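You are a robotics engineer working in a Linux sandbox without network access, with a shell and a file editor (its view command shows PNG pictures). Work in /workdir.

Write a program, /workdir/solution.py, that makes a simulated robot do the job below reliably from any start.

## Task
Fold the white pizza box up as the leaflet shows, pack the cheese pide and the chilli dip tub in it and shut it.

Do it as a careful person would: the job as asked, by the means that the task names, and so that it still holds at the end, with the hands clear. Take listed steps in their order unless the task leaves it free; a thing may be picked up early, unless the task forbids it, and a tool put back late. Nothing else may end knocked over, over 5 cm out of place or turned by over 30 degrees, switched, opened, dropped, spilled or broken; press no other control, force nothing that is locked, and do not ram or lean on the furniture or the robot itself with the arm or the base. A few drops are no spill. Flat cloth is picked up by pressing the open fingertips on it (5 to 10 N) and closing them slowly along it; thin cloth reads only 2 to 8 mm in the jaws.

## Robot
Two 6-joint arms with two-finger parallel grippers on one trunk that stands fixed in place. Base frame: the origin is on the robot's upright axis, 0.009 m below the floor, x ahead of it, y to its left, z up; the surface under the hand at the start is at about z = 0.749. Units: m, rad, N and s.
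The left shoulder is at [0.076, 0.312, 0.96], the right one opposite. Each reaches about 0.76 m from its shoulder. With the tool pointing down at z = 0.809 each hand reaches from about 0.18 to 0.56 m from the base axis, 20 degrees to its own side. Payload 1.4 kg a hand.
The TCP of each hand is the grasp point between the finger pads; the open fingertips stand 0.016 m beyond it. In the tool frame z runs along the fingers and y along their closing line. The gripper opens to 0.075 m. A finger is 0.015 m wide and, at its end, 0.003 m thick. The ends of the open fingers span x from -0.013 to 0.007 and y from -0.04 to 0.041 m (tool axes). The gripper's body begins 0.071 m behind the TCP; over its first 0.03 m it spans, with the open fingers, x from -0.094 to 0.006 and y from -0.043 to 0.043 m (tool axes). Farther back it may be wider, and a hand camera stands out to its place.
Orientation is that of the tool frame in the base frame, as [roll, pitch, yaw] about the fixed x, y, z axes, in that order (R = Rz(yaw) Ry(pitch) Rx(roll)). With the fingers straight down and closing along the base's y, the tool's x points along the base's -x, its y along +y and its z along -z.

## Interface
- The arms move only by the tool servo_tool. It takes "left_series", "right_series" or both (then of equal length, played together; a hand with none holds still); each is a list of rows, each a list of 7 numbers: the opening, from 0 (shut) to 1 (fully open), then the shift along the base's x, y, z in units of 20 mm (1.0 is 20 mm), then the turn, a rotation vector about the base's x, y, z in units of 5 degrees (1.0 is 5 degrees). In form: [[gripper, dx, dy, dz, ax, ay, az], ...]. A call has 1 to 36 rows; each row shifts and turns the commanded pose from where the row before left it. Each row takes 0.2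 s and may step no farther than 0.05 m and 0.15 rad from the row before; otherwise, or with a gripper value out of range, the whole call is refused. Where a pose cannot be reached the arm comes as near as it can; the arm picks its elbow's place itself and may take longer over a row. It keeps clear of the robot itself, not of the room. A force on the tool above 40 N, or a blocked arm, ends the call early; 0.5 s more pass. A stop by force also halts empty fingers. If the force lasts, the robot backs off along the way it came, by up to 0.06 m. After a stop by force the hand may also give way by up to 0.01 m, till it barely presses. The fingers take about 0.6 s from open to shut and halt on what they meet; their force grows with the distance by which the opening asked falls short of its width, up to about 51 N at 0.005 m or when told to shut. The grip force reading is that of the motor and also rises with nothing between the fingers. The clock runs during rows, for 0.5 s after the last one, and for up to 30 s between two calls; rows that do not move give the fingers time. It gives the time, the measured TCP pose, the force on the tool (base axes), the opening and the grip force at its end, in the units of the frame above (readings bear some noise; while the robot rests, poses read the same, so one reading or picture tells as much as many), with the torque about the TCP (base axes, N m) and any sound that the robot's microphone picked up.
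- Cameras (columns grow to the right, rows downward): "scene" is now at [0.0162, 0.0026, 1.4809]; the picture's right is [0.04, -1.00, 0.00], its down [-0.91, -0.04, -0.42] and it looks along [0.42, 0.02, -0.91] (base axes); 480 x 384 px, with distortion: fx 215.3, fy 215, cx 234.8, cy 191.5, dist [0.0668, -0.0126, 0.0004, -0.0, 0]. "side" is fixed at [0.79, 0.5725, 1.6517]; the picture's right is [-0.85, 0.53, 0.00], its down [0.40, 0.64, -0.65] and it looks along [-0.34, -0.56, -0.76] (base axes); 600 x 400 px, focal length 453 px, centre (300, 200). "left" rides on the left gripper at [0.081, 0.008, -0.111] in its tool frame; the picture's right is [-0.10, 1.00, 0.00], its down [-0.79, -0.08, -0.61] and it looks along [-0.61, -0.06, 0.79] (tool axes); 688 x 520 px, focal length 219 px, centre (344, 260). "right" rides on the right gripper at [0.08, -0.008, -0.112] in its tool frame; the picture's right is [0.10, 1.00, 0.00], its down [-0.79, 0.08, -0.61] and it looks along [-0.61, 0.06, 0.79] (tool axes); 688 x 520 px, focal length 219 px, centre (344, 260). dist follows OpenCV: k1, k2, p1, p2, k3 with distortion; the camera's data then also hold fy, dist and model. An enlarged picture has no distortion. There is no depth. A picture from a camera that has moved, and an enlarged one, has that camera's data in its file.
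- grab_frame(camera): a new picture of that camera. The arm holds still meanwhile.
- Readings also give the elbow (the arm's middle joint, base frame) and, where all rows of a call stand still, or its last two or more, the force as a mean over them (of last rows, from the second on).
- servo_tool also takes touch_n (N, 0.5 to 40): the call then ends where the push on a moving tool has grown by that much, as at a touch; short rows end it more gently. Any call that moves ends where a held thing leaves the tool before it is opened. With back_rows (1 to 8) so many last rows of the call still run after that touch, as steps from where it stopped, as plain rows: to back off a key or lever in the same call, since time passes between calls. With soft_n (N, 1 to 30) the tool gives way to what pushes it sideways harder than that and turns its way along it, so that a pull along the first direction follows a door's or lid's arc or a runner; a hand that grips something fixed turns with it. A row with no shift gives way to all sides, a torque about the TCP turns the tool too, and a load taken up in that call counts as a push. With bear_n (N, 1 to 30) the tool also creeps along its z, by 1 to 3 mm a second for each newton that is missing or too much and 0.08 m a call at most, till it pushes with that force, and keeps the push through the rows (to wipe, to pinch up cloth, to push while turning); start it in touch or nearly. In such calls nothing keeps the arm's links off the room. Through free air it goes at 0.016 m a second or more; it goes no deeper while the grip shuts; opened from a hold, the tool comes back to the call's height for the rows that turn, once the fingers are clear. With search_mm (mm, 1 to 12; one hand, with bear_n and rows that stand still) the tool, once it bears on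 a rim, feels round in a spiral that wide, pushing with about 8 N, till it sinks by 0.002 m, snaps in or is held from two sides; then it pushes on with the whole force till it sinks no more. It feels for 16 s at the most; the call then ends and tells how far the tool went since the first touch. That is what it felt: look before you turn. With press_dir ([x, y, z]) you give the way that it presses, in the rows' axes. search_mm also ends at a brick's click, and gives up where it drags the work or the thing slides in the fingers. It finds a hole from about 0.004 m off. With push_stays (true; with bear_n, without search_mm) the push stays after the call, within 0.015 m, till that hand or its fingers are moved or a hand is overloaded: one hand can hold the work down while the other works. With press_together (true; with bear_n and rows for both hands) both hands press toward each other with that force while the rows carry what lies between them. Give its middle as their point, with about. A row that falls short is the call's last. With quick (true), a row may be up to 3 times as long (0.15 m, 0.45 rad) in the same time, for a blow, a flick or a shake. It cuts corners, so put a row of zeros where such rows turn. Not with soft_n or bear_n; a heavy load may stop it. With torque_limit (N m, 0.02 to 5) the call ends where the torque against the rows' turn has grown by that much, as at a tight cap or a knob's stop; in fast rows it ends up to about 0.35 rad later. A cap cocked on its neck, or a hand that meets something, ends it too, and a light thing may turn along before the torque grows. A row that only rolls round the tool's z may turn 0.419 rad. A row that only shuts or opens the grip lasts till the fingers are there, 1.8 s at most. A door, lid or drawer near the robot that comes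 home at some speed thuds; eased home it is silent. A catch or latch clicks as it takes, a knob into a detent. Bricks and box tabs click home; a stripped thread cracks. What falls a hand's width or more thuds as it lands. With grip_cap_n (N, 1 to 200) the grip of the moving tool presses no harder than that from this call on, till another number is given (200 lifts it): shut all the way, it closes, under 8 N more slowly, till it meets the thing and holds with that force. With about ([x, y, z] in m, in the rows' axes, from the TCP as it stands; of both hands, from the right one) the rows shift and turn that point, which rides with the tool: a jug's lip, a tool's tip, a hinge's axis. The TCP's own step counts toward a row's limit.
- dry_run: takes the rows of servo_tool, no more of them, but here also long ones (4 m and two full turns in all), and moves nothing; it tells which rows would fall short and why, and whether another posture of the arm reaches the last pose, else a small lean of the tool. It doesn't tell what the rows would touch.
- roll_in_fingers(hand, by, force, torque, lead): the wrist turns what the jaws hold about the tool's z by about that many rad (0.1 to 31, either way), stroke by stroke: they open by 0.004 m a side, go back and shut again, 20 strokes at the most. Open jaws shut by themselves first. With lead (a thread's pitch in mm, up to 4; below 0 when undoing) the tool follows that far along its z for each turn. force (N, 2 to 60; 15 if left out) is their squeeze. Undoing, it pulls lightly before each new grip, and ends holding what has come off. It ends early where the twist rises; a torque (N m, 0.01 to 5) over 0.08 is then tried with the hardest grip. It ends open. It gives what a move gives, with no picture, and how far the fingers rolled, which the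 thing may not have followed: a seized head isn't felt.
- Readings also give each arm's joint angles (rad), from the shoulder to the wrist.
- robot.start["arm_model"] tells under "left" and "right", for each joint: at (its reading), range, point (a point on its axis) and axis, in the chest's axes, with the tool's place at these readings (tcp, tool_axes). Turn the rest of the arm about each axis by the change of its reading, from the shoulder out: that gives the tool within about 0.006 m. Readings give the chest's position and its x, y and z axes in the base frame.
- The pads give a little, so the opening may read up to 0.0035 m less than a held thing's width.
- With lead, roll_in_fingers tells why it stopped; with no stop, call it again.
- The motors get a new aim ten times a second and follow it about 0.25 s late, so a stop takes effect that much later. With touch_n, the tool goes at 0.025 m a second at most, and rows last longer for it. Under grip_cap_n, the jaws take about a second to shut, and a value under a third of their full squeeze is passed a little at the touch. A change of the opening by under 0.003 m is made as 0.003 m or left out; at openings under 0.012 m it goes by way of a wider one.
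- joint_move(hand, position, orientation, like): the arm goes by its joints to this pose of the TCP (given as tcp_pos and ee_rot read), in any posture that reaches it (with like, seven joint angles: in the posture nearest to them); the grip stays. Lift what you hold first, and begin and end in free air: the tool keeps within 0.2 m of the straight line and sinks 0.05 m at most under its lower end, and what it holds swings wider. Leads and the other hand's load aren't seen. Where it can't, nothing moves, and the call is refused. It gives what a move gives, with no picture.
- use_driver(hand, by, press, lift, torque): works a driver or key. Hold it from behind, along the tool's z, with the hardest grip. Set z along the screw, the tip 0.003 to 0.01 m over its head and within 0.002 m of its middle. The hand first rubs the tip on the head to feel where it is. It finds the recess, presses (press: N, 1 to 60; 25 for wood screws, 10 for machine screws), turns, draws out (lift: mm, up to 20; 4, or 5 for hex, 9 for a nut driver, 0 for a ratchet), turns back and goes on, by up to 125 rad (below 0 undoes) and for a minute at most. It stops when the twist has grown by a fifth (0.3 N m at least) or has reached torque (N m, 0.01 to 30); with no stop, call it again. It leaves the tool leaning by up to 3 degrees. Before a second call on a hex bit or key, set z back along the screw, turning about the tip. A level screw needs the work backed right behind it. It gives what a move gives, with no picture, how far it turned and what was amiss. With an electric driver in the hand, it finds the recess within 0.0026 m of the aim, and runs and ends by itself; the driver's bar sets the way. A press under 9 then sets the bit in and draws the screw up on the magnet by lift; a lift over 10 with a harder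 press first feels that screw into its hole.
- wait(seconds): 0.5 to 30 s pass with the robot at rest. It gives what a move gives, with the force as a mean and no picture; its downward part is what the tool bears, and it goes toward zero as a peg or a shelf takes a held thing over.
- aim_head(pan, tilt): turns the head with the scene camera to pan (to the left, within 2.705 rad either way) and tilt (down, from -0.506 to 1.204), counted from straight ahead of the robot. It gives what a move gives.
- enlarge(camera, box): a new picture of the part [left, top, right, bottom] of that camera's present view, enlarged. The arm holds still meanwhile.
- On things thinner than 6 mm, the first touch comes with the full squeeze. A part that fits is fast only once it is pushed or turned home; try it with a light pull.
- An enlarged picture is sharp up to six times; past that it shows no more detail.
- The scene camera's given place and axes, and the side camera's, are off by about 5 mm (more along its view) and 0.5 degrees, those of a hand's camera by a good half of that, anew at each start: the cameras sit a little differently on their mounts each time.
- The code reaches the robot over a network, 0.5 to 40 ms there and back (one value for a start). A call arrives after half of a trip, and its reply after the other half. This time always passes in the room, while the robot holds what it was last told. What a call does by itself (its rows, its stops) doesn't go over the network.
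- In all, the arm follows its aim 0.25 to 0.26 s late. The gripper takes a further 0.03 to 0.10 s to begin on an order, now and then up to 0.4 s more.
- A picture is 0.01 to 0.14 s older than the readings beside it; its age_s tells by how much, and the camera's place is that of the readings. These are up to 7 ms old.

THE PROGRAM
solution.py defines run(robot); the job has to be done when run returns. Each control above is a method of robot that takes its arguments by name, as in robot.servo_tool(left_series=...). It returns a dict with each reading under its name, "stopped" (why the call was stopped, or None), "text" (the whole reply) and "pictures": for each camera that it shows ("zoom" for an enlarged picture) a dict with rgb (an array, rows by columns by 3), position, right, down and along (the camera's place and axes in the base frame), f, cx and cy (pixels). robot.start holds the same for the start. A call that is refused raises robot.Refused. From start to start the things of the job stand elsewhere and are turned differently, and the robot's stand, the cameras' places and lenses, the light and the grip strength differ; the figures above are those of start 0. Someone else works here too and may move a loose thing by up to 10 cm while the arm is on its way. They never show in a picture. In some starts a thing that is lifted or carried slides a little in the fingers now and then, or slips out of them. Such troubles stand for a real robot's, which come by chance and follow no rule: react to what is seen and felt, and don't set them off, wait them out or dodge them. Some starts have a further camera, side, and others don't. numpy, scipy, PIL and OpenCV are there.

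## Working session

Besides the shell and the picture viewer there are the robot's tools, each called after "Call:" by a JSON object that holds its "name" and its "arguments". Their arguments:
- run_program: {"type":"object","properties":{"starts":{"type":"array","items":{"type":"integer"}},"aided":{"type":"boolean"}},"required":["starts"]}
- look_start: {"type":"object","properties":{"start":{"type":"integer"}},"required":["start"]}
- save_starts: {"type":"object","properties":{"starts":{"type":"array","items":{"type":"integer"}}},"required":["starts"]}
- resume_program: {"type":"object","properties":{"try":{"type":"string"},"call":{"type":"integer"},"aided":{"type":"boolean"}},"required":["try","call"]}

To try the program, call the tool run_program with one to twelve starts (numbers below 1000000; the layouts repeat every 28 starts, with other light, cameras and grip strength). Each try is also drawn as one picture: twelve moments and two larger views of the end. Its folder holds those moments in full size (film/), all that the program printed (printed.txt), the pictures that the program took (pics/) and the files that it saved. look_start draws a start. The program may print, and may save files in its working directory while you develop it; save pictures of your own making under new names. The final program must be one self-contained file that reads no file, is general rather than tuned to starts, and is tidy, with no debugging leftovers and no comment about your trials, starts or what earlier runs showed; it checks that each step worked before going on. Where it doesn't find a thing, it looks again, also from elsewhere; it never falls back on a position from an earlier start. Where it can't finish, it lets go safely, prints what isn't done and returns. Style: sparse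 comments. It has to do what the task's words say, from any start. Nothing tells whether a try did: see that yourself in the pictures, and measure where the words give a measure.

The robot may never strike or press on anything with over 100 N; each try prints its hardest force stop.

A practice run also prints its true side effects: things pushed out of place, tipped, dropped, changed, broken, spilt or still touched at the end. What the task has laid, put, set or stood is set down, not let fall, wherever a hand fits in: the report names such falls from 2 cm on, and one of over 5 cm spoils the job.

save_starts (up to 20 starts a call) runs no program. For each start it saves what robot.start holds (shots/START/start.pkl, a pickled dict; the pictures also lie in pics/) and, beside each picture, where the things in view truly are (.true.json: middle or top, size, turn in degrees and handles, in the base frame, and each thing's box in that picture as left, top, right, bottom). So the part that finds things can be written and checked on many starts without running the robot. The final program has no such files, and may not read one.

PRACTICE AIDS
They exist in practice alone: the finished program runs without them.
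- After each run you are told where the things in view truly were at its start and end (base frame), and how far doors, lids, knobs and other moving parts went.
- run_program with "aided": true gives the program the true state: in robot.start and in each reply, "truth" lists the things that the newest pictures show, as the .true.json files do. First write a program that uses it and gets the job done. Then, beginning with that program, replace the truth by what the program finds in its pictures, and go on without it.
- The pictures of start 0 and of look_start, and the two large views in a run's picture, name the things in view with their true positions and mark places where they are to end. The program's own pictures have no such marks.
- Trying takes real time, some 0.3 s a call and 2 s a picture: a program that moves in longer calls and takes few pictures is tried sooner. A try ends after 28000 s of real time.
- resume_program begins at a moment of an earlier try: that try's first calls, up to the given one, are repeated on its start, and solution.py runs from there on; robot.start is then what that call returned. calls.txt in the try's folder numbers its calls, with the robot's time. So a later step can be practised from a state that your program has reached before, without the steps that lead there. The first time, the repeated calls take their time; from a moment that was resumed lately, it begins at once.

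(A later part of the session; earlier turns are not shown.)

View /workdir/pics/m0.png

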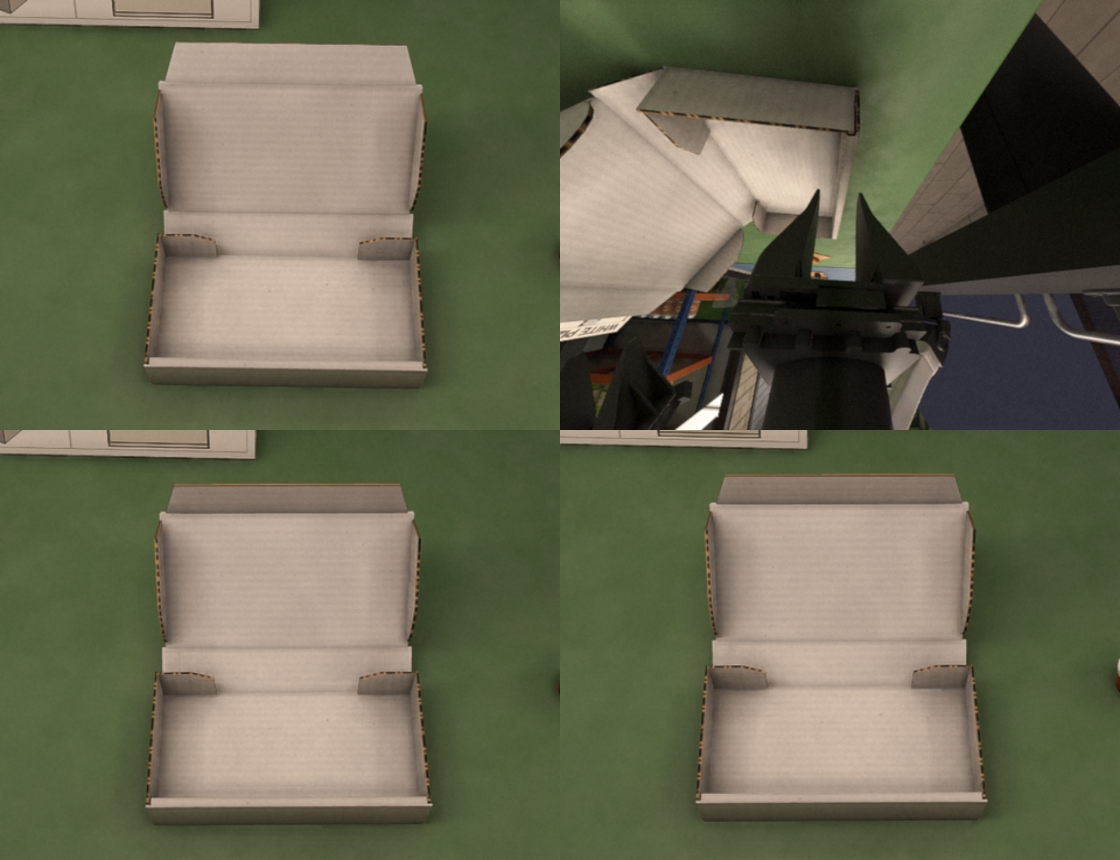

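```bash
cd /workdir && wc -l src/* && cat src/70_job*
```

```text
   88 src/10_math.py
  124 src/20_arm.py
  150 src/30_box.py
  262 src/40_vision.py
  284 src/50_motion.py
  168 src/60_bench.py
  683 src/70_job.py
   97 src/80_run.py
   11 src/90_main.py
 1867 total
LEANS = sorted(product((0, 12, 24, 36), (0, 12, 24, 36)), key=lambda lean: np.hypot(*lean))
LID_REST = 17


def pressing(hand, origin, point, rotation, force, hover=70):
    x, y = point
    path = Path(hand, origin).to((x, y, hover), rotation, 0)
    return path.to((x, y, 12), part="press").to((x, y, -2), speed=25).to().to((x, y, 3), force=(0, 0, -force))


def let_go(path, hover=70):
    x, y, _ = path.rows[-1].point
    return path.to(force=(0, 0, 0), part="leave").to((x, y, hover))


def on_panel(angles, name, point):
    """Where a point of the flat blank (mm) gets to when the panels are folded so."""
    return apply(Box(np.eye(4), angles).frame_of(name), mm(*point)) / MM


def arc(start, end, step=8):
    return np.linspace(start, end, 1 + int(np.ceil(abs(end - start) / step)))


def rest_after(angle):
    """The angle that a crease springs back to."""
    return 0.6 * angle - 3


def in_plane(slant):
    """A hand that lies in the flat blank's plane, camera toward the base: from the lid's end (0) or its right (90)."""
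    return turn(-EZ * rad(slant)) @ np.array([[1, 0, 0], [0, 0, -1], [0, 1, 0.0]])


def roll_under(path, y, flattest):
    """Lift the side's edge by friction, and walk the finger's pad under it from one corner to the other."""
    path.to((173, y, 65), attitude(0, 7, 0, 8), OPEN, edge=-7)
    path.to((172, y, 12), part="down").to((171, y, -7), speed=40)
    path.to((168, y, -3), part="under", speed=20).to((164, y, -1), force=(-3.5, 0, -1.5), speed=5)
    path.to((164, y, 16), force=(-3.5, 0, 0), speed=30)
    for out, back, yaw in ((7, 30, 8), (15, 30, -8), (35, 25, -8), (flattest - 5, 15, -8)):
        path.to(rotation=attitude(0, out, back, yaw), speed=30)
    path.to((154, y, 7), attitude(0, flattest), force=(-1, 0, 0), speed=30)


def roll_point(x, front, bend):
    """Where the finger bears on the inner wall when that is bent so far from the front wall."""
    rim = min(0.85 * bend, 90)
    edge = on_panel({"front": front, "rim": rim, "inner": bend - rim}, "inner", (x, -165, 0))
    overlap = np.interp(bend, (55, 90, 110, 125, 155), (12, 3, 3, 8, 3))
    return edge + turn(-EX * rad(max(front + bend, 110))) @ (0, overlap, -1) - 1.5 * EY


def tip_up(path, now, x, out, back):
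    """Stand the front wall up by the end of the inner wall. Tells the bend at which the rolling goes on."""
    path.to(roll_point(x, now, 0) + (0, -10, 35), attitude(90, out, back), 0, edge=4)
    path.to(roll_point(x, now, 0) + (0, 0.2 * back - 8, -4), part="down")
    for front in arc(now, 90, 7):
        path.to(roll_point(x, front, max(front - 70, 0) / 2), attitude(90, out, np.interp(front, (45, 80), (back, 0))),
                force=2 * turn(EX * rad(85 - front))[:, 1], part="tip")
    return 20


def tip_up_again(path, now, x, out, back):
    """The same for a roll that has sprung back: the open fingers straddle it, and the outer one pushes."""
    R = attitude(90, out, 16 + back / 3)
    span = R[:, 1] * np.sign(R[1, 1])
    points = [on_panel({"front": front}, "front", (x, -116, 0)) - 12 * EZ for front in arc(now, 90, 7)]
    start = points[0] + OPEN * span - 9 * EY
    path.to(start + 50 * EZ, R, OPEN, edge=4).to(start, part="down")
    for point in points:
        path.to(point + OPEN * span, force=(0, 2, 0), part="tip", speed=40)
    for gap in (60, 40, 40):
        path.to(point + gap * span + 3 * EZ, gap=gap, speed=20)
    return 120


class Job(Bench):
    def crowding(self, poses, room):
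        rim = apply(poses[..., None, :, :], EDGE_POINT[EDGE_CUT][::5])
        return (np.maximum(room - self.plan.at(self.space, rim).min(-1), 0) / 0.01) ** 2

    def work_place(self):
        """A pose for the blank, lid away from the robot, that both hands reach and that is clear of other things."""
        x, y, yaw = np.array(list(product(np.arange(0.33, 0.48, 0.01), np.arange(-0.2, 0.1, 0.01), range(-16, 17, 4)))).T
        poses = level(np.c_[x, y, 0 * x + self.table], rad(yaw - 90))
        front = apply(poses[:, None], mm((-135, -120, 0), (135, -120, 0)))
        beside = apply(poses[:, None], mm((-185, -10, 0), (185, -10, 0)))
        cost = ((x - 0.38) / 0.04) ** 2 + (y / 0.05) ** 2 + (yaw / 10) ** 2 + self.crowding(poses, 0.022)
        cost += (np.maximum(0.38 - x - 0.22 * abs(rad(yaw)), 0) / 0.008) ** 2
        cost += (np.maximum(self.plan.at(self.overhang, front).max(-1) + 0.005, 0) / 0.01) ** 2
        cost += (np.maximum(0.05 - self.plan.at(self.space, beside).min(-1), 0) / 0.01) ** 2
        return poses[cost.argmin()]

    def slide_way(self, goal):
        """Poses that take the blank to the goal, clear of other things and on the table."""
        start, end = (apply(pose, BLANK_MIDDLE) for pose in (self.box.pose, goal))
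        detours = np.array(list(product(np.arange(-0.12, 0.121, 0.015), np.arange(-0.21, 0.121, 0.015), [0])))
        bends = (norm(detours[:, None] - detours, axis=-1) / 0.03) ** 2
        straight = norm(detours, axis=1).argmin()
        short = wrap(bearing(goal[:3, 0]) - self.box.yaw)
        ways = []
        for angle in [short] + [short - np.sign(short) * 2 * np.pi] * int(abs(short) > rad(140)):
            t = np.linspace(0, 1, max(6, int(abs(angle) / rad(10)) + 2))
            poses = level((start + np.outer(t, end - start))[:, None] + detours, 0.0)
            poses = poses @ level(np.zeros(3), self.box.yaw + t * angle)[:, None] @ level(-BLANK_MIDDLE, 0.0)
            costs = self.crowding(poses, 0.035)
            costs += (np.maximum(self.plan.at(self.overhang, apply(poses, BLANK_MIDDLE)) + 0.21, 0) / 0.02) ** 2
            total, steps = np.where(np.arange(len(detours)) == straight, 0, np.inf), []
            for cost in costs[1:]:
                steps.append((total + bends).argmin(1))
                total = (total + bends).min(1) + cost + 1
            nodes = [straight]
            for step in steps[::-1]:
                nodes.insert(0, step[nodes[0]])
            ways.append((total[straight], poses[np.arange(len(t)), nodes]))
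        return min(ways, key=lambda way: way[0])[1]

    def drag_paths(self, hand, way):
        spots = mm(*[(s * x, y, 0) for s in (1, -1) for x, y in
                     ((143, -45), (143, 0), (143, 45), (95, -140), (95, 170), (95, 220), (70, 262), (0, 262), (0, -140))])
        tracks = apply(way[:, None], spots)
        middles = apply(way, BLANK_MIDDLE)[:, None]
        merit = (hand.side * (middles - tracks)[..., 1]).min(0)
        merit -= np.maximum(norm((tracks - hand.shoulder)[..., :2], axis=-1).max(0) - 0.45, 0)
        merit -= self.plan.at(self.overhang, tracks).max(0) > -0.03
        origin = level(self.table * EZ, rad(-90))
        for i in np.argsort(-merit)[:3]:
            track = apply(inverse(origin), tracks[:, i]) / MM * [hand.side, 1, 0]
            for (out, back), spin in product(LEANS, (45, 90, 0)):
                path = pressing(hand, origin, track[0, :2], attitude(spin, out, back), 7, hover=45)
                for before, point in zip(track, track[1:]):
                    pull = unit(point - before) * min(2.8, norm(track[-1] - track[0]) / 4)
                    path.to(point + 3 * EZ, force=pull - 7 * EZ, part="drag", speed=60)
                yield let_go(path, 45)

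    def place_blank(self):
        self.survey()
        goal = self.work_place()
        for _ in range(10):
            way = self.slide_way(goal)
            self.clear_tub(way)
            miss = difference(goal, self.box.pose)
            log("  goal", goal[:2, 3], deg(bearing(goal[:3, 0])), "miss", (miss[:2] * 1000).round(), deg(miss[5]).round())  #dev
            if norm(miss[:3]) < 0.011 and abs(miss[5]) < rad(5):
                return
            way = way[:8]
            right = self.room().best(self.drag_paths(self.right, way))
            left = self.room(right).best(self.drag_paths(self.left, way))
            self.travel(self.room(), left, right)
            if self.sight(self.right):
                for part in ("press", "drag", "leave"):
                    self.play(left[part], right[part])
                self.box = Box(way[-1])
            self.look()
            self.survey()
        raise Failed("the blank does not slide into place")

    def carry_paths(self, hand, thing, goals, rise):
        """Take a thing across its width, bring it in from the side, and set it down at one of the goals."""
        pose = self.places[thing]
        if thing is PIDE:
            slants = (0, 6, -6) if rise > 20 else (0, 8, -8, 14, -14, 20, -20)
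            turns, depth, leans = (0, 180), 3, product(slants, (0, 14, -14, 26, -26, 36, 45))
        else:
            turns, depth, leans = range(0, 360, 30), 11, product([0], (0, 12, 24, 36, -14))
        starts = [pose @ level(np.zeros(3), rad(angle)) for angle in turns]
        starts.sort(key=lambda start: start[:3, 0] @ (pose[:3, 3] - hand.shoulder))
        for (back, out), goal, start in product(leans, goals, starts[:7]):
            def at(place, height, drawn=0):
                R = place[:3, :3] @ attitude(90, out, back)
                return place[:3, 3] / MM + (depth + height) * EZ + drawn * R[:, 2] / R[2, 2], R

            offset = difference(start, goal)
            beside = nudged(goal, np.r_[0, np.clip(offset[1], -0.24, 0.24), 0, 0, 0, offset[5] / 2])
            path = Path(hand, np.eye(4), side=1).to(*at(start, 0, 62), OPEN)
            path.to(*at(start, abs(back) / 2), part="down", speed=50).to(*at(start, 0), 25, part="grip")
            path.to(*at(start, 12), part="lift", speed=30).to(*at(start, 12, rise - 12), part="carry", speed=60)
            path.to(*at(beside, rise), speed=100).to(*at(goal, rise), speed=100)
            path.to(*at(goal, 10), part="lower", speed=60).to(*at(goal, -3), speed=20)
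            yield path.to(gap=2 * thing.size[1] / MM + 13, part="leave").to().to().to(*at(goal, 12, 12)).to(*at(goal, 60, 12))

    def take(self, path, force):
        """Grip gently; fingers that halt before they squeeze open and shut again."""
        for attempt in range(3):
            self.play(path.pick(path["down"].rows[-1:] * 5) if attempt else path["down"])
            self.play(path["grip"], grip_cap_n=force)
            self.call("wait", seconds=1.5)
            log("   take", round(path.hand.gap * 1000, 1), path.hand.squeeze)  #dev
            if path.hand.squeeze > 3.8 or path.hand.gap < 0.035:
                break

    def carry(self, thing, goals, rise):
        for _ in range(4):
            hands = sorted(self.hands, key=lambda hand: norm(hand.shoulder - self.places[thing][:3, 3]))
            path = self.room(without=[thing.name]).best(
                (path for hand in hands for path in self.carry_paths(hand, thing, goals, rise)), touching=0.034, enough=0.003)
            hand, expected = path.hand, self.places[thing]
            self.travel(self.room(), path)
            seen = self.spot(thing, self.hand_view(hand), expected[:3, 3])
            if seen is None:
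                raise Failed("the %s is not where it was seen" % thing.name)
            spin = wrap(2 * difference(seen, expected)[5]) / 2 * (thing is PIDE)
            self.places[thing] = level(seen[:3, 3], bearing(expected[:3, 0]) + spin)
            found(self, thing)  #dev
            if norm((seen - expected)[:3, 3]) < 0.012 and abs(spin) < 0.12:
                break
        picking = Path(hand, self.places[thing] @ inverse(expected), side=1, rows=path.rows)
        self.take(picking, thing.grip)
        try:
            for move in (picking["lift"], path["carry"], path["lower"]):
                self.play(move)
                if hand.gap < 0.035:
                    raise Failed("the %s is not in the fingers" % thing.name)
            if rise > 20 and hand.tip()[2] > MM * path["lower"].rows[-1].point[2] + 0.016:
                raise Failed("the %s does not go down" % thing.name)
        except (Failed, self.robot.Refused):
            if hand.gap > 0.035:
                rows = path["lift"].rows + path["carry"].rows + path["lower"].rows
                here = np.argmin([norm(MM * row.point - hand.tip()) for row in rows])
                self.play(picking.pick(rows[here::-1] + path["grip"].rows).to(gap=OPEN).to().to())
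            raise
        self.play(path["leave"])
        self.places[thing] = min(goals, key=lambda goal: norm(goal[:3, 3] - hand.tip()))

    def clear_tub(self, way):
        """Set the tub aside if it stands where the blank or the hands have to go."""
        swept = cKDTree(apply(way[:, None], GRID[covers(GRID)]).reshape(-1, 3)[:, :2])
        beside = apply(way[-1], mm((190, -10, 0), (160, -120, 0), (170, 150, 0)))[:, :2]
        tub = self.places[TUB][:3, 3]

        def space(points):
            return np.minimum(swept.query(points[..., :2])[0], cKDTree(beside).query(points[..., :2])[0] - 0.025)

        if space(tub) > 0.055:
            return
        spots = np.array(list(product(np.arange(0.27, 0.52, 0.015), np.arange(-0.56, -0.15, 0.015), [self.table])))
        cost = norm(spots - tub, axis=1) + 10 * np.maximum(0.1 - space(spots), 0)
        cost += 20 * np.maximum(self.plan.at(self.overhang, spots) + 0.06, 0)
        cost += 5 * np.maximum(0.035 - self.plan.at(self.space, spots), 0)
        self.carry(TUB, [level(spots[cost.argmin()], rad(yaw)) for yaw in (180, 150, 210)], 16)
        self.park(self.room())

    def draw_pide_in(self):
        """Turn a pide that lies far off and crosswise toward the hand, without lifting it clear."""
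        for _ in range(2):
            pose = self.places[PIDE]
            way = min((pose[:3, 3] - hand.shoulder for hand in self.hands), key=norm) * [1, 1, 0]
            across = wrap(2 * (bearing(pose[:3, 0]) - bearing(way))) / 2
            if norm(way) < 0.65 - 0.09 * abs(across):
                return
            self.carry(PIDE, [level(pose[:3, 3] - 0.02 * unit(way), bearing(way) + across / 3 + a) for a in (0, np.pi)], 12)
            self.locate(PIDE)

    def pack(self, thing):
        self.look()
        self.locate(thing)
        if thing is PIDE:
            self.draw_pide_in()
            spots = [(-8, y, yaw) for y in (-12, -4) for yaw in (173, -7)]
        else:
            taken = apply(inverse(self.box.pose) @ self.places[PIDE], mm(*[(x, 0, 0) for x in range(-70, 71, 10)]))
            spots = sorted(((70, 24), (70, 30), (-70, 26), (70, -24), (-70, -24)),
                           key=lambda spot: -min(norm(taken - mm(*spot, 0), axis=1).min(), 0.042))
            spots = [(*spots[0], yaw) for yaw in (-90, 90, -70, -110, -50)]
        self.carry(thing, [self.box.pose @ level(mm(x, y, 3), rad(yaw)) for x, y, yaw in spots], 80)
        rim = apply(inverse(self.look().pose) @ self.locate(thing), heading(np.arange(0, 6.2, 0.3)) * (*thing.size, 0))
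        if (abs(rim[:, :2] - mm(0, 7)) > mm(116, 61)).any():
< truncated lines 280-440 >
...=(0, 0, -20))
            return way.to(force=(0, 0, 0), part="leave").to(gap=36).to().to((x, y, 70))

        return room.best((path(*place) for place in ((8, 0), (14, 10), (20, 20))), touching=0.05)

    def roll_paths(self, hand):
        """Roll the inner wall over the ears, and squeeze it upright."""
        for x, out, back in product((20, 45, 67), (28, 36, 18), (0, -15, -28)):
            path = Path(hand, self.box.pose, finger=1)
            first = (tip_up_again if self.box["rim"] else tip_up)(path, self.box["front"], x, out, back)
            for bend in arc(first, 140, 9):
                spot = roll_point(x, np.interp(bend, (60, 90), (91, 89.5)), bend)
                gap = min(bend - 20, spot[1] + np.interp(bend, (100, 118), (86, 75)))
                lean = np.interp(bend, (60, 95), (0, 9))
                path.to(spot, attitude(90, out, lean), gap, 7 * turn(EX * rad(2 - bend))[:, 1], part="fold")
            path.to((x, -46, 20), attitude(90, out), 28, (0, -3, -3), part="squeeze", speed=40)
            path.to((x, -46, 10), force=(0, -1, -8), speed=20).to((x, -46, 12), force=(0, 0, -1))
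            path.to((x, -62, 15), gap=13, speed=15).to((x, -64, 15), gap=0).to().to()
            path.to((x, -64, 10), force=(0, 0, -8), part="seat")
            path.to(force=(0, 0, 0), part="ease").to(gap=16).to().to(gap=28).to()
            yield path.to((x, -65, 70), part="leave")

    def roll_front(self):
        work = self.room(without=["front"]).best(p for pair in zip(*map(self.roll_paths, self.hands)) for p in pair)
        helper = self.other(work.hand)
        hold = self.bracing(helper, self.room(work))
        push = self.pushing(helper, [(x, -65, 49) for x in (55, 70, 85)], 26, self.room(work["seat"], without=["base"]))
        self.approach(work, hold)
        self.play(work["down"], hold["press"], grip_cap_n=40)
        self.play(work["tip"])
        self.follow(work["fold"], 16)
        self.box = self.box.folded({"front": 90, "rim": 90, "inner": 90, "left side": 89, "right side": 89})
        self.play(work["squeeze"], grip_cap_n=50)
        self.clamp(work.hand, 0.0105)
        self.play(work["seat"], grip_cap_n=8)
        self.hand_over(hold, push, work["seat"])
        self.ease_off(work, push)
        for hand, force in ((work.hand, 27), (helper, 30)):
            if self.clicks < 2 and self.front_stands():
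                self.press_down(hand, (40, -65, 49), force)

    def front_stands(self):
        standing = self.look(front=(20, 93))["front"] > 75
        self.box = self.box.folded({"front": 90} if standing else {n: min(self.box[n], 58) for n in ("rim", "inner")})
        return standing

    def pushing(self, hand, points, force, room):
        """Press on one of these points of the box with shut fingers."""
        def path(back, point, out, spin):
            way = Path(hand, self.box.pose).to(np.add(point, (0, 0, 40)), attitude(spin, out, back), 0)
            way.to(np.add(point, (0, 0, 5)), part="press").to(point, speed=15).to(force=(0, 0, -force)).to()
            return way.to(force=(0, 0, 0), part="leave").to(np.add(point, (0, 0, 40)))

        return room.best(path(*way) for way in product((0, -10, -20), points, (0, 12, 24, 34), (0, 20, -20, 45)))

    def press_down(self, hand, point, force):
        work = self.pushing(hand, [point], force, self.room(without=["base"]))
        self.approach(work)
        self.play(work["press"])
        self.play(work["leave"])

    def shift_paths(self, hand, goal):
        move = inverse(self.box.pose) @ goal
        for x, out in product((0, 40), (15, 30)):
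            point = apply(move, mm(hand.side * x, -68, 28)) / MM * [hand.side, 1, 1]
            path = Path(hand, self.box.pose).to((x, -68, 70), attitude(90, out), 36).to((x, -68, 28), part="down")
            path.to(gap=0, part="grip").to().to()
            path.to(point, attitude(90, out, 0, hand.side * deg(bearing(move[:3, 0]))), part="slide", speed=50).to()
            yield path.to(gap=30, part="leave").to().to(point + 45 * EZ)

    def shift_box(self, leeway=1):
        """Slide the box by its front wall to where both hands reach the lid."""
        self.survey()
        x, y, yaw = np.array(list(product(np.arange(0.32, 0.42, 0.005), np.arange(-0.16, 0.08, 0.01), range(-12, 13, 3)))).T
        poses = level(np.c_[x, y, 0 * x + self.table], rad(yaw - 90))
        front = apply(poses[:, None], mm((-123, -73, 0), (123, -73, 0)))
        outline = apply(poses[:, None] @ inverse(self.box.pose), self.box.cloud()[::7])
        cost = ((x - 0.372) / 0.015) ** 2 + (y / 0.04) ** 2 + (yaw / 6) ** 2
        cost += (np.maximum(self.plan.at(self.overhang, front).max(-1) + 0.008, 0) / 0.003) ** 2
        cost += (np.maximum(0.035 - self.plan.at(self.space, outline).min(-1), 0) / 0.005) ** 2
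        goal = poses[cost.argmin()]
        log("  shift to", goal[:2, 3], deg(bearing(goal[:3, 0])))  #dev
        if (abs(difference(goal, self.box.pose)[[0, 1, 5]]) < leeway * np.array([0.009, 0.02, 0.07])).all():
            return
        work = self.room(without=["base"]).best(p for pair in zip(*(self.shift_paths(h, goal) for h in self.hands)) for p in pair)
        self.approach(work)
        self.play(work["down"])
        self.play(work["grip"], grip_cap_n=20)
        self.play(work["slide"])
        self.play(work["leave"])
        self.box = Box(goal, self.box.angles)
        self.look()

    def anchoring(self, hand, room):
        """Hold the box by its front wall, out of the lid's way."""
        def path(x, out):
            way = Path(hand, self.box.pose).to((x, -68, 70), attitude(90, out), 30).to((x, -68, 22), part="press", speed=60)
            way.to(gap=0, part="grip", speed=30).to().to(force=(0, 0, -10))
            return way.to(force=(0, 0, 0), part="leave").to(gap=28).to().to().to((x, -68, 62))

        return room.best((path(x, out) for x, out in ((80, 28), (80, 36), (78, 44), (85, 18))), touching=0.04, part="grip")

    def lift_paths(self, hand):
        """The fingers get under a wing's edge and lift the lid and the back wall by it."""
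        now = self.box["back"]
        for y, lean, yaw in product((215, 200, 185), (40, 46, 33), (0, -15, -30)):
            def under(back):
                edge = on_panel({"back": back}, "right wing", (153.7, y, 0))
                return edge - 17 * np.array([np.sin(rad(lean)), -0.5, np.cos(rad(lean))])

            path = Path(hand, self.box.pose).to(under(now - 3) + (35, 0, 50), attitude(-90, lean, 0, yaw), 0, edge=6)
            path.to(under(now - 3) + (28, 0, 0), part="down").to(under(now - 3), speed=40)
            for back in arc(now, 97):
                path.to(under(back), force=2 * turn(EX * rad(back))[:, 2] - EX, part="fold", speed=70)
            for back in arc(90, 36):
                path.to(under(back), force=(back - 36) / 50 * turn(EX * rad(back))[:, 2], part="ease")
            yield path.to(under(36) + (35, 0, 0), part="leave").to(under(36) + (45, 0, 40))

    def lift_back(self):
        work = self.room(without=["back"]).best(path for pair in zip(*map(self.lift_paths, self.hands)) for path in pair)
        room = self.room(work, extra=[self.box.folded({"back": 91, "lid": 10}).cloud()])
        hold = self.holding(self.other(work.hand), [(x, y) for y in (0, -20) for x in (30, 60)], 18, room)
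        self.approach(hold, work)
        self.play(work["down"], hold["press"])
        self.play(work["fold"])
        self.call("wait", seconds=8)
        self.ease_off(work, hold)
        self.box = self.box.folded({"back": 45})

    def steering(self, hand, name, point, slant, skew, stages):
        """Pinch a wing or the flap and take it through stages: part, angles (back, lid, panel, hand's slant), push."""
        box = self.box.seen_from(hand.side)

        def at(back, lid, angle, slant, spin=0, rise=0):
            T, S = (box.folded({"back": back, "lid": lid, name: a}).frame_of(name) for a in (angle, angle + spin))
            R = S[:3, :3] @ in_plane(slant)
            return apply(T, mm(*point, 1.5)) / MM - rise * R[:, 2], R

        state, spin = np.array([box["back"], box["lid"], box[name], slant]), max(skew - box[name], 0)
        path = Path(hand, self.box.pose).to(*at(*state, spin, 45), 48).to(*at(*state, spin), part="down")
        state[2] += spin
        path.to(*at(*state), 0, part="grip", speed=30).to().to().to().to().to().to()
        for part, goal, push in stages:
            for state in np.linspace(state, goal, 2 + int(abs(goal - state).max() / 8))[1:]:
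                path.to(*at(*state), force=-push * turn(EX * rad(state[0] + 0.6 * state[1]))[:, 1], part=part)
        return path.to(gap=36, speed=30).to().to(*at(*state, 0, 50), part="leave")

    def wing_paths(self, hand, angle):
        now = self.box[sided(hand.side, "wing")]
        slants = (80, 68) if self.box["lid"] < 8 else (55, 68, 80)
        for goal, slant, skew, extra in product((angle, angle - 6), slants, (32, 42), (0, 2, 4, 6)):
            first, back, lid = max(now, skew), 62 + extra, 26 + extra / 2
            yield self.steering(hand, "right wing", (141, 210), slant, skew, [
                ("lift", (80, 15, first, 38), 0), ("fold", (85, 25, first, 38), 5), ("fold", (62, 45, first, 38), 6),
                ("fold", (back, lid, first + 30, 38), 0), ("fold", (back, lid, goal, 38), 0),
                ("ease", (47 + 1.5 * extra, LID_REST, rest_after(goal) + 8, 38), 0)])

    def flap_paths(self, angle):
        for (back, lid, goal), skew, slant, hand in product(((20, 12, angle), (14, 12, angle), (14, 12, angle - 8)),
                                                            (36, 46), (25, 35), self.hands):
            yield self.steering(hand, "flap", (25, 268), slant, skew, [
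                ("lift", (42, LID_REST, 60, slant), 0), ("fold", (38, LID_REST, 95, slant), -3),
                ("fold", (back, lid, goal, slant), -6), ("ease", (32, LID_REST, rest_after(goal) + 8, slant), 0)])

    def turn_in(self, name, paths, angle):
        """Fold a wing or the flap with one of these paths while the other hand holds the box."""
        work = self.room(without=["back"]).best(paths, touching=0.03)
        hold = self.anchoring(self.other(work.hand), self.room(work))
        self.approach(hold, work)
        self.play(work["down"], hold["press"])
        self.play(hold["grip"], grip_cap_n=40)
        self.play(work["grip"], grip_cap_n=45 if name == "flap" else 9)
        self.play(work["lift"])
        self.clamp(work.hand, 0.004)
        self.play(work["fold"])
        self.call("wait", seconds=12)
        self.ease_off(work, hold)
        self.box = self.box.folded({"lid": LID_REST, name: rest_after(angle)})

    def fold_wing(self, hand, angle):
        self.turn_in(sided(hand.side, "wing"), self.wing_paths(hand, angle), angle)

    def fold_flap(self, angle):
        self.turn_in("flap", self.flap_paths(angle), angle)

    def closing_paths(self, hand):
        """The fingers get behind the lid from the side and ride on it as it comes down."""
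        now = min(self.box["back"] + self.box["lid"], 118)
        for spin, tilt in product((0, 30), (0, 7, 14, 22, 30)):
            def ride(slope, part, push=2.5, off=0):
                back = np.interp(slope, (now - 20, now, 122), (self.box["back"] - 15, self.box["back"], 90))
                spot = np.interp(slope, (95, 130), (85, 45)) + off, np.interp(slope, (50, 95, 130), (185, 205, 226)), 0
                normal = turn(EX * rad(slope))[:, 2]
                point = on_panel({"back": back, "lid": slope - back}, "lid", spot) - normal * np.interp(slope, (80, 130), (20, 3))
                leans = np.interp(slope, (90, 140), (55, 40)), np.interp(slope, (70, 110, 150), (tilt, tilt - 20, 0))
                path.to(point, attitude(spin, *leans), 0, force=push * normal, part=part, speed=60)

            path = Path(hand, self.box.pose)
            ride(now - 8, "start", 0, 70)
            ride(now - 8, "down", 0)
            for part, slopes in (("swing", arc(now, 147)), ("tuck", [153]), ("lower", arc(157, 163, 1)), ("enter", [166, 168]),
                                 ("shut", [170, 173]), ("press", [176, 180])):
                for slope in slopes:
                    ride(slope, part, np.interp(slope, (now, 120), (0, 2.6)))
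            ride(183, "press", 9)
            yield path.to(force=(0, 0, 0), part="leave").to(path.rows[-1].point + (20, 0, 60))

    def tuck_paths(self, hand):
        """Pinch the front wall's top, and rock the hand so that its inner finger guides the flap in behind that wall."""
        for back, out, x in product((32, 28, 24), (15, 24, 6), (25, 50)):
            path = Path(hand, self.box.pose).to((x, -70, 75), attitude(90, out, back), 32, edge=6)
            path.to((x, -67, 37), part="down", speed=40).to(gap=0, part="grip", speed=30).to().to()
            path.to((x, -68, 39), attitude(90, out, 0), part="tuck", speed=25).to()
            for lean, tilt in ((out + 22, 3), (out, 7), (out + 22, 10), (out, 14)):
                path.to(rotation=attitude(90, lean, tilt), part="lower", speed=40)
            path.to(rotation=attitude(90, out + 22, 20), part="enter", speed=40)
            path.to(rotation=attitude(90, out, 26), part="shut", speed=40)
            yield path.to(gap=22, part="leave").to().to().to((x, -78, 60), speed=30).to((x + 40, -95, 75))

    def spread_paths(self, hand):
        for y, out, back in product((-20, -35), (0, 10, 20), (0, 12, 24)):
            path = Path(hand, self.box.pose).to((105, y, 75), attitude(0, out, back), 0).to((105, y, 37), part="spread")
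            path.to((117, y, 37), speed=20).to(force=(8, 0, 0)).to().to().to()
            yield path.to(force=(0, 0, 0), part="leave").to((107, y, 39), speed=30).to((107, y, 75))

    def spread_sides(self):
        """Push both sides outward, so that the wings pass between them."""
        right = self.room().best(self.spread_paths(self.right))
        left = self.room(right).best(self.spread_paths(self.left))
        self.approach(left, right)
        for part in ("spread", "leave"):
            self.play(left[part], right[part])
        self.look()

    def shut(self):
        work = self.room(without=["back"]).best(self.closing_paths(self.right))
        tuck = self.room(work, without=["base"]).best(self.tuck_paths(self.left))
        self.approach(tuck, work)
        self.play(tuck["down"], work["down"])
        self.play(tuck["grip"], grip_cap_n=8)
        try:
            self.play(work["swing"], leeway=0.019)
        except Failed:
            self.play(work.undoing("swing", "down", "start"))
            self.play(tuck.undoing("grip").to().to())
            self.play(tuck.undoing("down", "start"))
            raise
        for part in ("tuck", "lower", "enter", "shut"):
            self.play(tuck[part], work[part])
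        self.play(tuck["leave"])
        self.play(work["press"])
        self.call("wait", seconds=8)
        self.play(work["leave"])
```

```bash
cd /workdir && cat src/80_run* src/90_main* && ls tools old && ls | head -50
```

```text
class Packer(Job):
    """Takes the steps in their order, checks each one, and tries it again if need be."""

    def recover(self):
        """Take the push off, let go, and draw both hands back."""
        orders = {}
        for hand in self.hands:
            T = hand.chain(hand.q)[0]
            steps = np.outer([0, 0, 0, 0, 0.02, 0.04, 0.06], unit(EZ - T[:3, 2])) * (norm(hand.aim - hand.home) > 0.1)
            aims = np.clip(hand.solve(frame(T[:3, :3], T[:3, 3] + steps))[0], *(hand.limits + [0.03, -0.03]).T)
            orders[hand] = (aims, np.full(len(aims), min(hand.gap + 0.02, MM * OPEN)))
        for move in (lambda: self.send(orders), lambda: self.park(self.room(), self.left), lambda: self.park(self.room())):
            with suppress(Failed, self.robot.Refused):
                move()

    def achieve(self, task, action, check=None, tries=3):
        self.task = task
        for attempt in range(tries):
            try:
                action(attempt)
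                done = True
            except (Failed, ValueError, self.robot.Refused) as trouble:
                oops()  #dev
                print("Trouble (%s): %s" % (task, trouble))
                done = False
                self.recover()
            if check and check(attempt) or not check and done:
                checkpoint(self, task)  #dev
                return
            if self.box and not check:
                self.look()
            log("AGAIN", task)  #dev
        raise Failed("it did not work in %d tries" % tries)

    def fold(self, name, action, least, **ranges):
        self.achieve("fold the " + name, action, lambda attempt: self.look(**ranges)[name] > least - attempt ** 2, 4)

    def rolled(self, attempt):
        if self.front_stands():
            return self.clicks or attempt == 2
        self.look(front=(0, 75))

    def lid_view(self):
        self.park(self.room())
        return self.close_up(np.vstack([self.box.folded({"back": a, "lid": a - 20}).cloud() for a in (30, 60)]), 20)

    def look_at_lid(self):
        self.box = find_lid(self.lid_view(), self.box)
        compare(self, Fit(self.box, 0, 0, 0), self.wide)  #dev

    def stays_shut(self):
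        view = self.lid_view()
        shut, match = find_shut(view, self.box)
        log("   shut?", match)  #dev
        if match < 0.8 or self.spot(PIDE, view, self.box.centre) is not None:
            return self.look_at_lid()
        self.box = shut
        return lies_flat(view, shut)

    def shut_again(self, attempt):
        """Shut the lid; from the second time on, first crease a flattened flap, spread the sides and set the box straight."""
        if self.box["back"] + self.box["lid"] > 150:
            return self.press_down(self.right, (30, -40, 46), 12)
        if attempt and self.box["flap"] < 60:
            self.shift_box()
            self.fold_flap(130)
            self.look_at_lid()
        if attempt:
            self.spread_sides()
            self.shift_box(1.6)
        self.shut()

    def work(self):
        self.achieve("find the flat box", lambda _: self.first_look())
        self.achieve("find the box with the hands", lambda _: self.calibrate())
        self.achieve("lay the box ready", lambda _: self.place_blank())
        for hand in (self.right, self.left):
            side, front, back = (sided(hand.side, name) for name in ("side", "front ear", "back ear"))
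            self.fold(side, lambda n: self.fold_side(hand, 145 + 3 * n), 80, **{side: (0, 120), front: (-48, 6), back: (-48, 6)})
        for hand, (end, least) in product((self.right, self.left), (("front", 80), ("back", 85))):
            side, ear = sided(hand.side, "side"), sided(hand.side, end + " ear")
            self.fold(ear, lambda n: self.fold_ear(hand, end, 154 + 5 * n), least, **{side: (60, 110), ear: (-48, 140)})
        self.fold("front", lambda _: self.raise_wall("front", 92), 26, front=(0, 90), back=(-2, 14))
        self.achieve("roll the front wall over the ears", lambda _: self.roll_front(), self.rolled)
        self.fold("back", lambda n: self.raise_wall("back", 60 + 5 * n), 15, back=(0, 90))
        self.achieve("move the box within reach", lambda _: self.shift_box())
        self.fold("back", lambda _: self.lift_back(), 36, back=(5, 70))
        for hand in (self.right, self.left):
            wing = sided(hand.side, "wing")
            self.fold(wing, lambda n: self.fold_wing(hand, 152 + 3 * n), 85.5, back=(10, 70), **{wing: (-10, 110)})
        self.fold("flap", lambda _: self.fold_flap(130), 62, back=(10, 70), flap=(-10, 110))
        self.achieve("move the box within reach", lambda _: self.shift_box(1.6))
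        for thing in (PIDE, TUB):
            self.achieve("pack the " + thing.name, lambda _: self.pack(thing), tries=5)
        self.achieve("shut the box", self.shut_again, lambda _: self.stays_shut(), 4)


def run(robot):
    job = Packer(robot)
    try:
        job.work()
    except (Failed, ValueError, robot.Refused) as trouble:
        job.recover()
        print("Not done, from this step on: %s (%s)." % (job.task, trouble))
    else:
        print("The box is folded, packed and shut.")
old:
10_math.py
20_arm.py
final_085.py
final_089.py
final_095.py
src_064
src_083
src_084
src_085
src_089
src_095

tools:
build
cal1.py
cal2.py
cal3.py
crop.py
dry.py
ed.py
ends.py
env.py
errs.py
fake.py
feas.py
feascarry.py
final
fine
fk
fric.py
geom.py
kp.py
lg
mcarms.py
mcplan.py
mont.py
rebuild
rect.py
relook.py
seg
sights.py
sum
survey.py
top.py
__pycache__
dev
exp
old
pics
runs
shots
solution.py
src
start0
tools
```

```bash
cd /workdir && cat src/50_motion.py
```

```text
OPEN = 75
FINGERTIP = 0.016
STIFFNESS = np.array([80, 80, 80, 10, 10, 10.0])
FLEX = 0.001 * np.array([1, 1, 1.5, 9, 13, 13])
Row = namedtuple("Row", "part point rotation gap force edge")


def attitude(spin=0, out=0, back=0, yaw=0):
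    """The right hand's rotation: fingers down, camera to the front; spun, leant to the front and outward, yawed."""
    down = np.array([[0, -1, 0], [-1, 0, 0], [0, 0, -1.0]])
    return turn(EZ * rad(yaw)) @ turn(EY * rad(out)) @ turn(EX * rad(back)) @ turn(EZ * rad(spin)) @ down


class Path:
    """The way of a fingertip (finger 1 or -1) or of the middle between both (0), in mm from an origin.

    It is written for the box's right side and mirrored for its left."""

    def __init__(self, hand, origin, finger=0, side=None, rows=()):
        self.hand, self.origin, self.finger, self.side = hand, origin, finger, side or hand.side
        self.rows, self.axes = list(rows), origin[:3, :3] * [self.side, 1, 1]

    def to(self, point=None, rotation=None, gap=None, force=None, edge=None, part=None, speed=80):
        goal = Row(part, point, rotation, gap, force, edge)
        last = self.rows[-1] if self.rows else Row("start", point, rotation, gap, (0, 0, 0), edge or 0)
        goal = Row(*(a if b is None else b for a, b in zip(last, goal)))
        spin = rotvec(goal.rotation @ last.rotation.T)
        way = max(norm(np.subtract(goal.point, last.point)), 100 * norm(spin), abs(goal.gap - last.gap) / 2)
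        count = int(np.ceil(max(way / (0.2 * speed), norm(np.subtract(goal.force, last.force)) / 5, 1)))
        for t in np.arange(1, count + 1) / count:
            point, gap, force, edge = (np.multiply(last[i], 1 - t) + np.multiply(goal[i], t) for i in (1, 3, 4, 5))
            self.rows.append(Row(goal.part, point, turn(t * spin) @ last.rotation, gap, force, edge))
        return self

    def pick(self, rows):
        return Path(self.hand, self.origin, self.finger, self.side, rows)

    def __getitem__(self, part):
        return self.pick([row for row in self.rows if row.part == part])

    def undoing(self, *parts):
        return self.pick([row for row in self.rows[::-1] if row.part in parts])

    def solve(self):
        """For each row: joint angles, their offsets that give the force, the opening, and the margin of reach."""
        _, points, rotations, gaps, forces, edges = map(np.array, zip(*self.rows))
        points = self.origin[:3, 3] + MM * points @ self.axes.T
        rotations = self.axes @ rotations * [1, self.side, 1]
        tips = np.c_[MM * edges, -self.side * self.finger * MM * gaps / 2, np.full(len(gaps), FINGERTIP)]
        q, margin = self.hand.joints_for(frame(rotations, points) @ frame(np.eye(3), -tips))
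        tool, pivots, joint_axes = self.hand.chain(q)
        push = dot(np.cross(joint_axes, apply(tool, tips)[:, None] - pivots), (forces @ self.axes.T)[:, None])
        push *= 1 / STIFFNESS + FLEX
        return q, push, MM * gaps, np.minimum(margin, self.hand.solve(self.hand.chain(q + push)[0])[1])


class Hand(Arm):
    """An arm with its present readings and orders."""

    def __init__(self, start, name):
        super().__init__(start, name)
        self.read(start)
        self.aim, self.opening, self.trim = self.q, self.gap, np.zeros(6)
        self.astray, self.gains = False, (1, 1, 1)
        self.mount = inverse(self.chain(self.q)[0]) @ View(start["pictures"][name]).given
        self.home = self.solve(frame(attitude(-90 - 50 * self.side), self.shoulder + mm(150, -210 * self.side, 20)))[0]

    def read(self, reply):
        rotation = Rotation.from_euler("xyz", reply[self.name + "_ee_rot"]).as_matrix()
        self.q = self.solve(frame(rotation, reply[self.name + "_tcp_pos"]))[0]
        self.gap, self.squeeze = reply[self.name + "_finger_gap"], reply[self.name + "_finger_force"]

    def bent(self):
        return self.q - FLEX * STIFFNESS * (self.aim - self.q)

    def pose(self):
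        return self.true_pose(self.bent())

    def tip(self):
        return apply(self.pose(), FINGERTIP * EZ)

    def force(self):
        """The push of the fingertips, from how far each joint trails its aim."""
        tool, pivots, axes = self.chain(self.q)
        friction = np.array([0.7, 1.2, 1.2, 0.12, 0.1, 0.06])
        levers = np.cross(axes, apply(tool, FINGERTIP * EZ) - pivots) / friction[:, None]
        return np.linalg.lstsq(levers, STIFFNESS * (self.aim - self.q) / friction, rcond=None)[0]

    def check_card(self):
        if self.gap < 0.0008:
            raise Failed("the card is not in the %s hand" % self.name)

    def rows_to(self, aims, gaps):
        poses = self.chain(np.r_[[self.aim], aims])[0]
        steps = difference(poses[1:], poses[:-1]) / np.repeat([0.02, rad(5)], 3)
        return np.c_[np.clip(gaps / (MM * OPEN), 0, 1), steps]


def off_trunk(hand, q, gaps):
    """How far the arm keeps from the plate that it stands on, both truly and as its motors read it."""
    centres, radii, _ = hand.balls(q, gaps)
    as_read = apply((hand.chain(q)[0] @ inverse(hand.true_pose(q)))[:, None], centres)
    beyond = np.maximum(np.r_[centres + mm(12, 0, 0), as_read] - hand.shoulder - mm(90, 0, -75), 0)
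    return np.hypot(beyond[..., 0], beyond[..., 2]) - radii - 0.016


class Room:
    """What the arms have to keep clear of."""

    def __init__(self, table, points, arms=()):
        self.table, self.tree = table, cKDTree(points)
        self.arms = [(cKDTree(c[:, r == size].reshape(-1, 3)), size) for c, r, _ in arms for size in np.unique(r)]

    def slack(self, hand, q, gaps, touching=0.0):
        """The least room to spare on the way through these postures; so much of the fingers' ends may touch things."""
        states = np.c_[q, gaps]
        way = np.r_[0, np.cumsum(norm(np.diff(states, axis=0) * [0.45, 0.35, 0.3, 0.2, 0.15, 0.1, 0.5], axis=1) + 1e-6)]
        states = between(states, way, np.r_[way[::-2], np.arange(0, way[-1], 0.015)])
        q, gaps = states[:, :6], states[:, 6]
        centres, radii, heights = hand.balls(q, gaps)
        body = heights > touching
        near = np.minimum(self.tree.query(centres[:, body], distance_upper_bound=0.07)[0], centres[:, body, 2] - self.table)
        slacks = [near - radii[body] - 0.002, off_trunk(hand, q, gaps)]
        slacks += [tree.query(centres, distance_upper_bound=0.1)[0] - radii - size - 0.024 for tree, size in self.arms]
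        return min(s.min() for s in slacks)

    def best(self, paths, touching=0.02, enough=0.006, part=None):
        """The first of these paths that leaves enough room (in one part, if named), or else the roomiest."""
        best, most = None, -0.003
        paths = numbered(paths)  #dev
        for path in paths:
            q, push, gaps, margin = (path[part] if part else path).solve()
            slack = 0.1 * (margin.min() - 0.06)
            if slack > most:
                slack = min(slack, off_trunk(path.hand, q + push, gaps).min(), self.slack(path.hand, q, gaps, touching))
            if slack > most:
                best, most = path, slack
            if slack >= enough:
                break
        if best is None:
            why(self, touching)  #dev
            raise Failed("no way for the hand within reach")
        log("    plan", best.hand.name, round(most * 1000), "#%d" % best.number)  #dev
        return best


def sweep(path):
    q, push, gaps, _ = path.pick(path.rows[::-2]).solve()
    return path.hand.balls(np.r_[q, q + push], np.r_[gaps, gaps])


def padded(rows, count):
    return rows[np.minimum(np.arange(count), len(rows) - 1)]


class Rig:
    """Moves both arms."""

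    def __init__(self, robot):
        self.robot = robot
        self.left, self.right = self.hands = [Hand(robot.start, name) for name in ("left", "right")]
        self.clicks = 0

    def other(self, hand):
        return self.left if hand is self.right else self.right

    def call(self, tool, **arguments):
        reply = getattr(self.robot, tool)(**arguments)
        for hand in self.hands:
            hand.read(reply)
        self.clicks += "".join(re.findall(r"heard:.*", reply["text"])).count("click")
        return reply

    def send(self, orders, **options):
        """Play joint aims and openings, given for each hand that moves."""
        count = max(len(aims) for aims, _ in orders.values())
        orders = {hand: np.c_[np.r_[[hand.aim], padded(aims, count)], np.r_[hand.opening, padded(gaps, count)]]
                  for hand, (aims, gaps) in orders.items()}
        rows = np.array([hand.rows_to(o[1:, :6], o[1:, 6]) for hand, o in orders.items()])
        splits = 1 + np.maximum(norm(rows[..., 1:4], axis=-1) / 2.3, norm(rows[..., 4:], axis=-1) / 1.6).max(0) // 1
        times = np.concatenate([i + np.arange(1, n + 1) / n for i, n in enumerate(splits)])
        for chunk in np.array_split(times, -(-len(times) // 36)):
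            parts = {hand: between(o, range(count + 1), chunk) for hand, o in orders.items()}
            series = {hand.name + "_series": hand.rows_to(p[:, :6], p[:, 6]).tolist() for hand, p in parts.items()}
            reply = self.call("servo_tool", **series, **options)
            for hand, part in parts.items():
                hand.aim, hand.opening = part[-1, :6], part[-1, 6]
            if reply["stopped"] or "out of reach" in reply["text"]:
                rest = {hand: (np.array([hand.aim]), np.array([hand.opening])) for hand in self.hands}
                for hand in self.hands if reply["stopped"] else parts:
                    hand.aim = hand.q
                slip = re.search(r"row (\d+).*held thing left", reply["stopped"] or "")
                if not slip:
                    for hand in parts:
                        hand.trim, hand.astray = np.zeros(6), True
                    raise Failed("the arm stopped short: %s" % (reply["stopped"] or "out of reach"))
                first = int(np.ceil(chunk[min(int(slip[1]), len(chunk)) - 1]))
                return self.send({**rest, **{hand: (o[first:, :6], o[first:, 6]) for hand, o in orders.items()}})

    def play(self, *paths, leeway=0.022, **options):
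        """Play paths together, and check that the hands get there; they may trail where they fold or drag."""
        orders, goals = {}, {}
        for path in paths:
            hand, (q, push, gaps, _) = path.hand, path.solve()
            orders[hand] = (q + push + np.outer(0.5 ** np.arange(1, len(q) + 1), hand.trim), gaps)
            goals[path], hand.trim = apply(hand.true_pose(q[-1]), FINGERTIP * EZ), np.zeros(6)
        self.send(orders, **options)
        trace(self, paths)  #dev
        for path, goal in goals.items():
            if norm(path.hand.tip() - goal) > (0.05 if path.rows[-1].part in ("fold", "drag") else leeway):
                raise Failed("the %s hand is held up" % path.hand.name)

    def clamp(self, hand, thickness):
        """Pinch card with the whole force; fingers that halt short of its thickness open a little and shut again."""
        for attempt in range(8):
            for gap in [hand.gap + 0.004, 0] if attempt else [0]:
                self.send({hand: (np.array([hand.aim]), np.array([gap]))}, grip_cap_n=200)
            log("     clamp", hand.squeeze, hand.gap, state(self))  #dev
            if hand.squeeze > 36 - 2 * attempt and hand.gap < thickness:
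                break
        hand.check_card()

    def follow(self, path, most):
        """Play row by row, pushing harder (up to so many newtons) while the hand lags. Tells if it got to the end."""
        hand, (q, push, gaps, _) = path.hand, path.solve()
        i = stalls = extra = 0
        while i < len(q) and stalls < 8:
            force = path.axes @ path.rows[i].force
            extra = np.clip(extra, -norm(force), most - norm(force))
            hand.trim = push[i] * extra / norm(force)
            self.send({hand: (np.clip([q[i] + push[i] + hand.trim], *(hand.limits + [0.02, -0.02]).T), gaps[[i]])})
            trace(self, [path], i)  #dev
            lag = (apply(hand.true_pose(q[i]), FINGERTIP * EZ) - hand.tip()) @ unit(force) / MM
            extra += np.clip((0.35 + 0.15 * stalls) * lag, -3, 3)
            i, stalls = (i + 1, 0) if lag < (1.5 if i < len(q) - 1 else 0.8) else (i, stalls + 1)
        trace(self, [path])  #dev
        return i >= len(q) - 1

    def route(self, hand, goal, gap, room):
        """Joint aims from where the hand is to a posture, over the things in the room."""
        def raised(q, rise, retreat):
            T = hand.chain(q)[0]
            inward = unit((hand.shoulder - T[:3, 3]) * [1, 1, 0])
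            for back in np.arange(retreat, 0.2, 0.02):
                via, margin = hand.solve(nudged(T, np.r_[rise * EZ + back * inward, 0, 0, 0]))
                if rise and margin > 0.04:
                    return via
            return q

        best, most = None, -np.inf
        for rise, retreat in product((0, 0.04, 0.08, 0.13, 0.2), (0, 0.06)):
            ends = [q if norm(q - hand.home) < 0.1 else raised(q, rise, retreat) for q in (hand.aim, goal)]
            corners = [hand.aim, *ends, goal]
            legs = [np.linspace(a, b, 1 + int(np.ceil(abs((b - a) * [12, 12, 12, 9, 9, 7.5]).max())))[1:]
                    for a, b in zip(corners, corners[1:])]
            aims = np.vstack(legs + [goal])
            slack = room.slack(hand, aims, np.full(len(aims), max(gap, hand.opening)))
            if slack > most + 0.002:
                best, most = aims, slack
            if slack > 0.012:
                break
        return best

    def travel(self, room, *paths, **options):
        """Bring each hand to where its path starts."""
        orders = {}
        for path in paths:
            q, _, gaps, _ = path["start"].solve()
            aims = self.route(path.hand, q[0], gaps[0], room)
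            orders[path.hand] = (aims, np.linspace(path.hand.opening, gaps[0], len(aims) + 1)[1:])
        self.send(orders, **options)

    def park(self, room, *hands):
        away = [hand for hand in hands or self.hands if norm(hand.aim - hand.home) > 0.01]
        if away:
            self.send({hand: (self.route(hand, hand.home, 0, room), np.array([hand.opening])) for hand in away})
        for hand in away:
            if hand.astray:
                T = hand.chain(hand.home)[0]
                self.call("joint_move", hand=hand.name, position=T[:3, 3].tolist(),
                          orientation=Rotation.from_matrix(T[:3, :3]).as_euler("xyz").tolist())
                hand.astray = False
```

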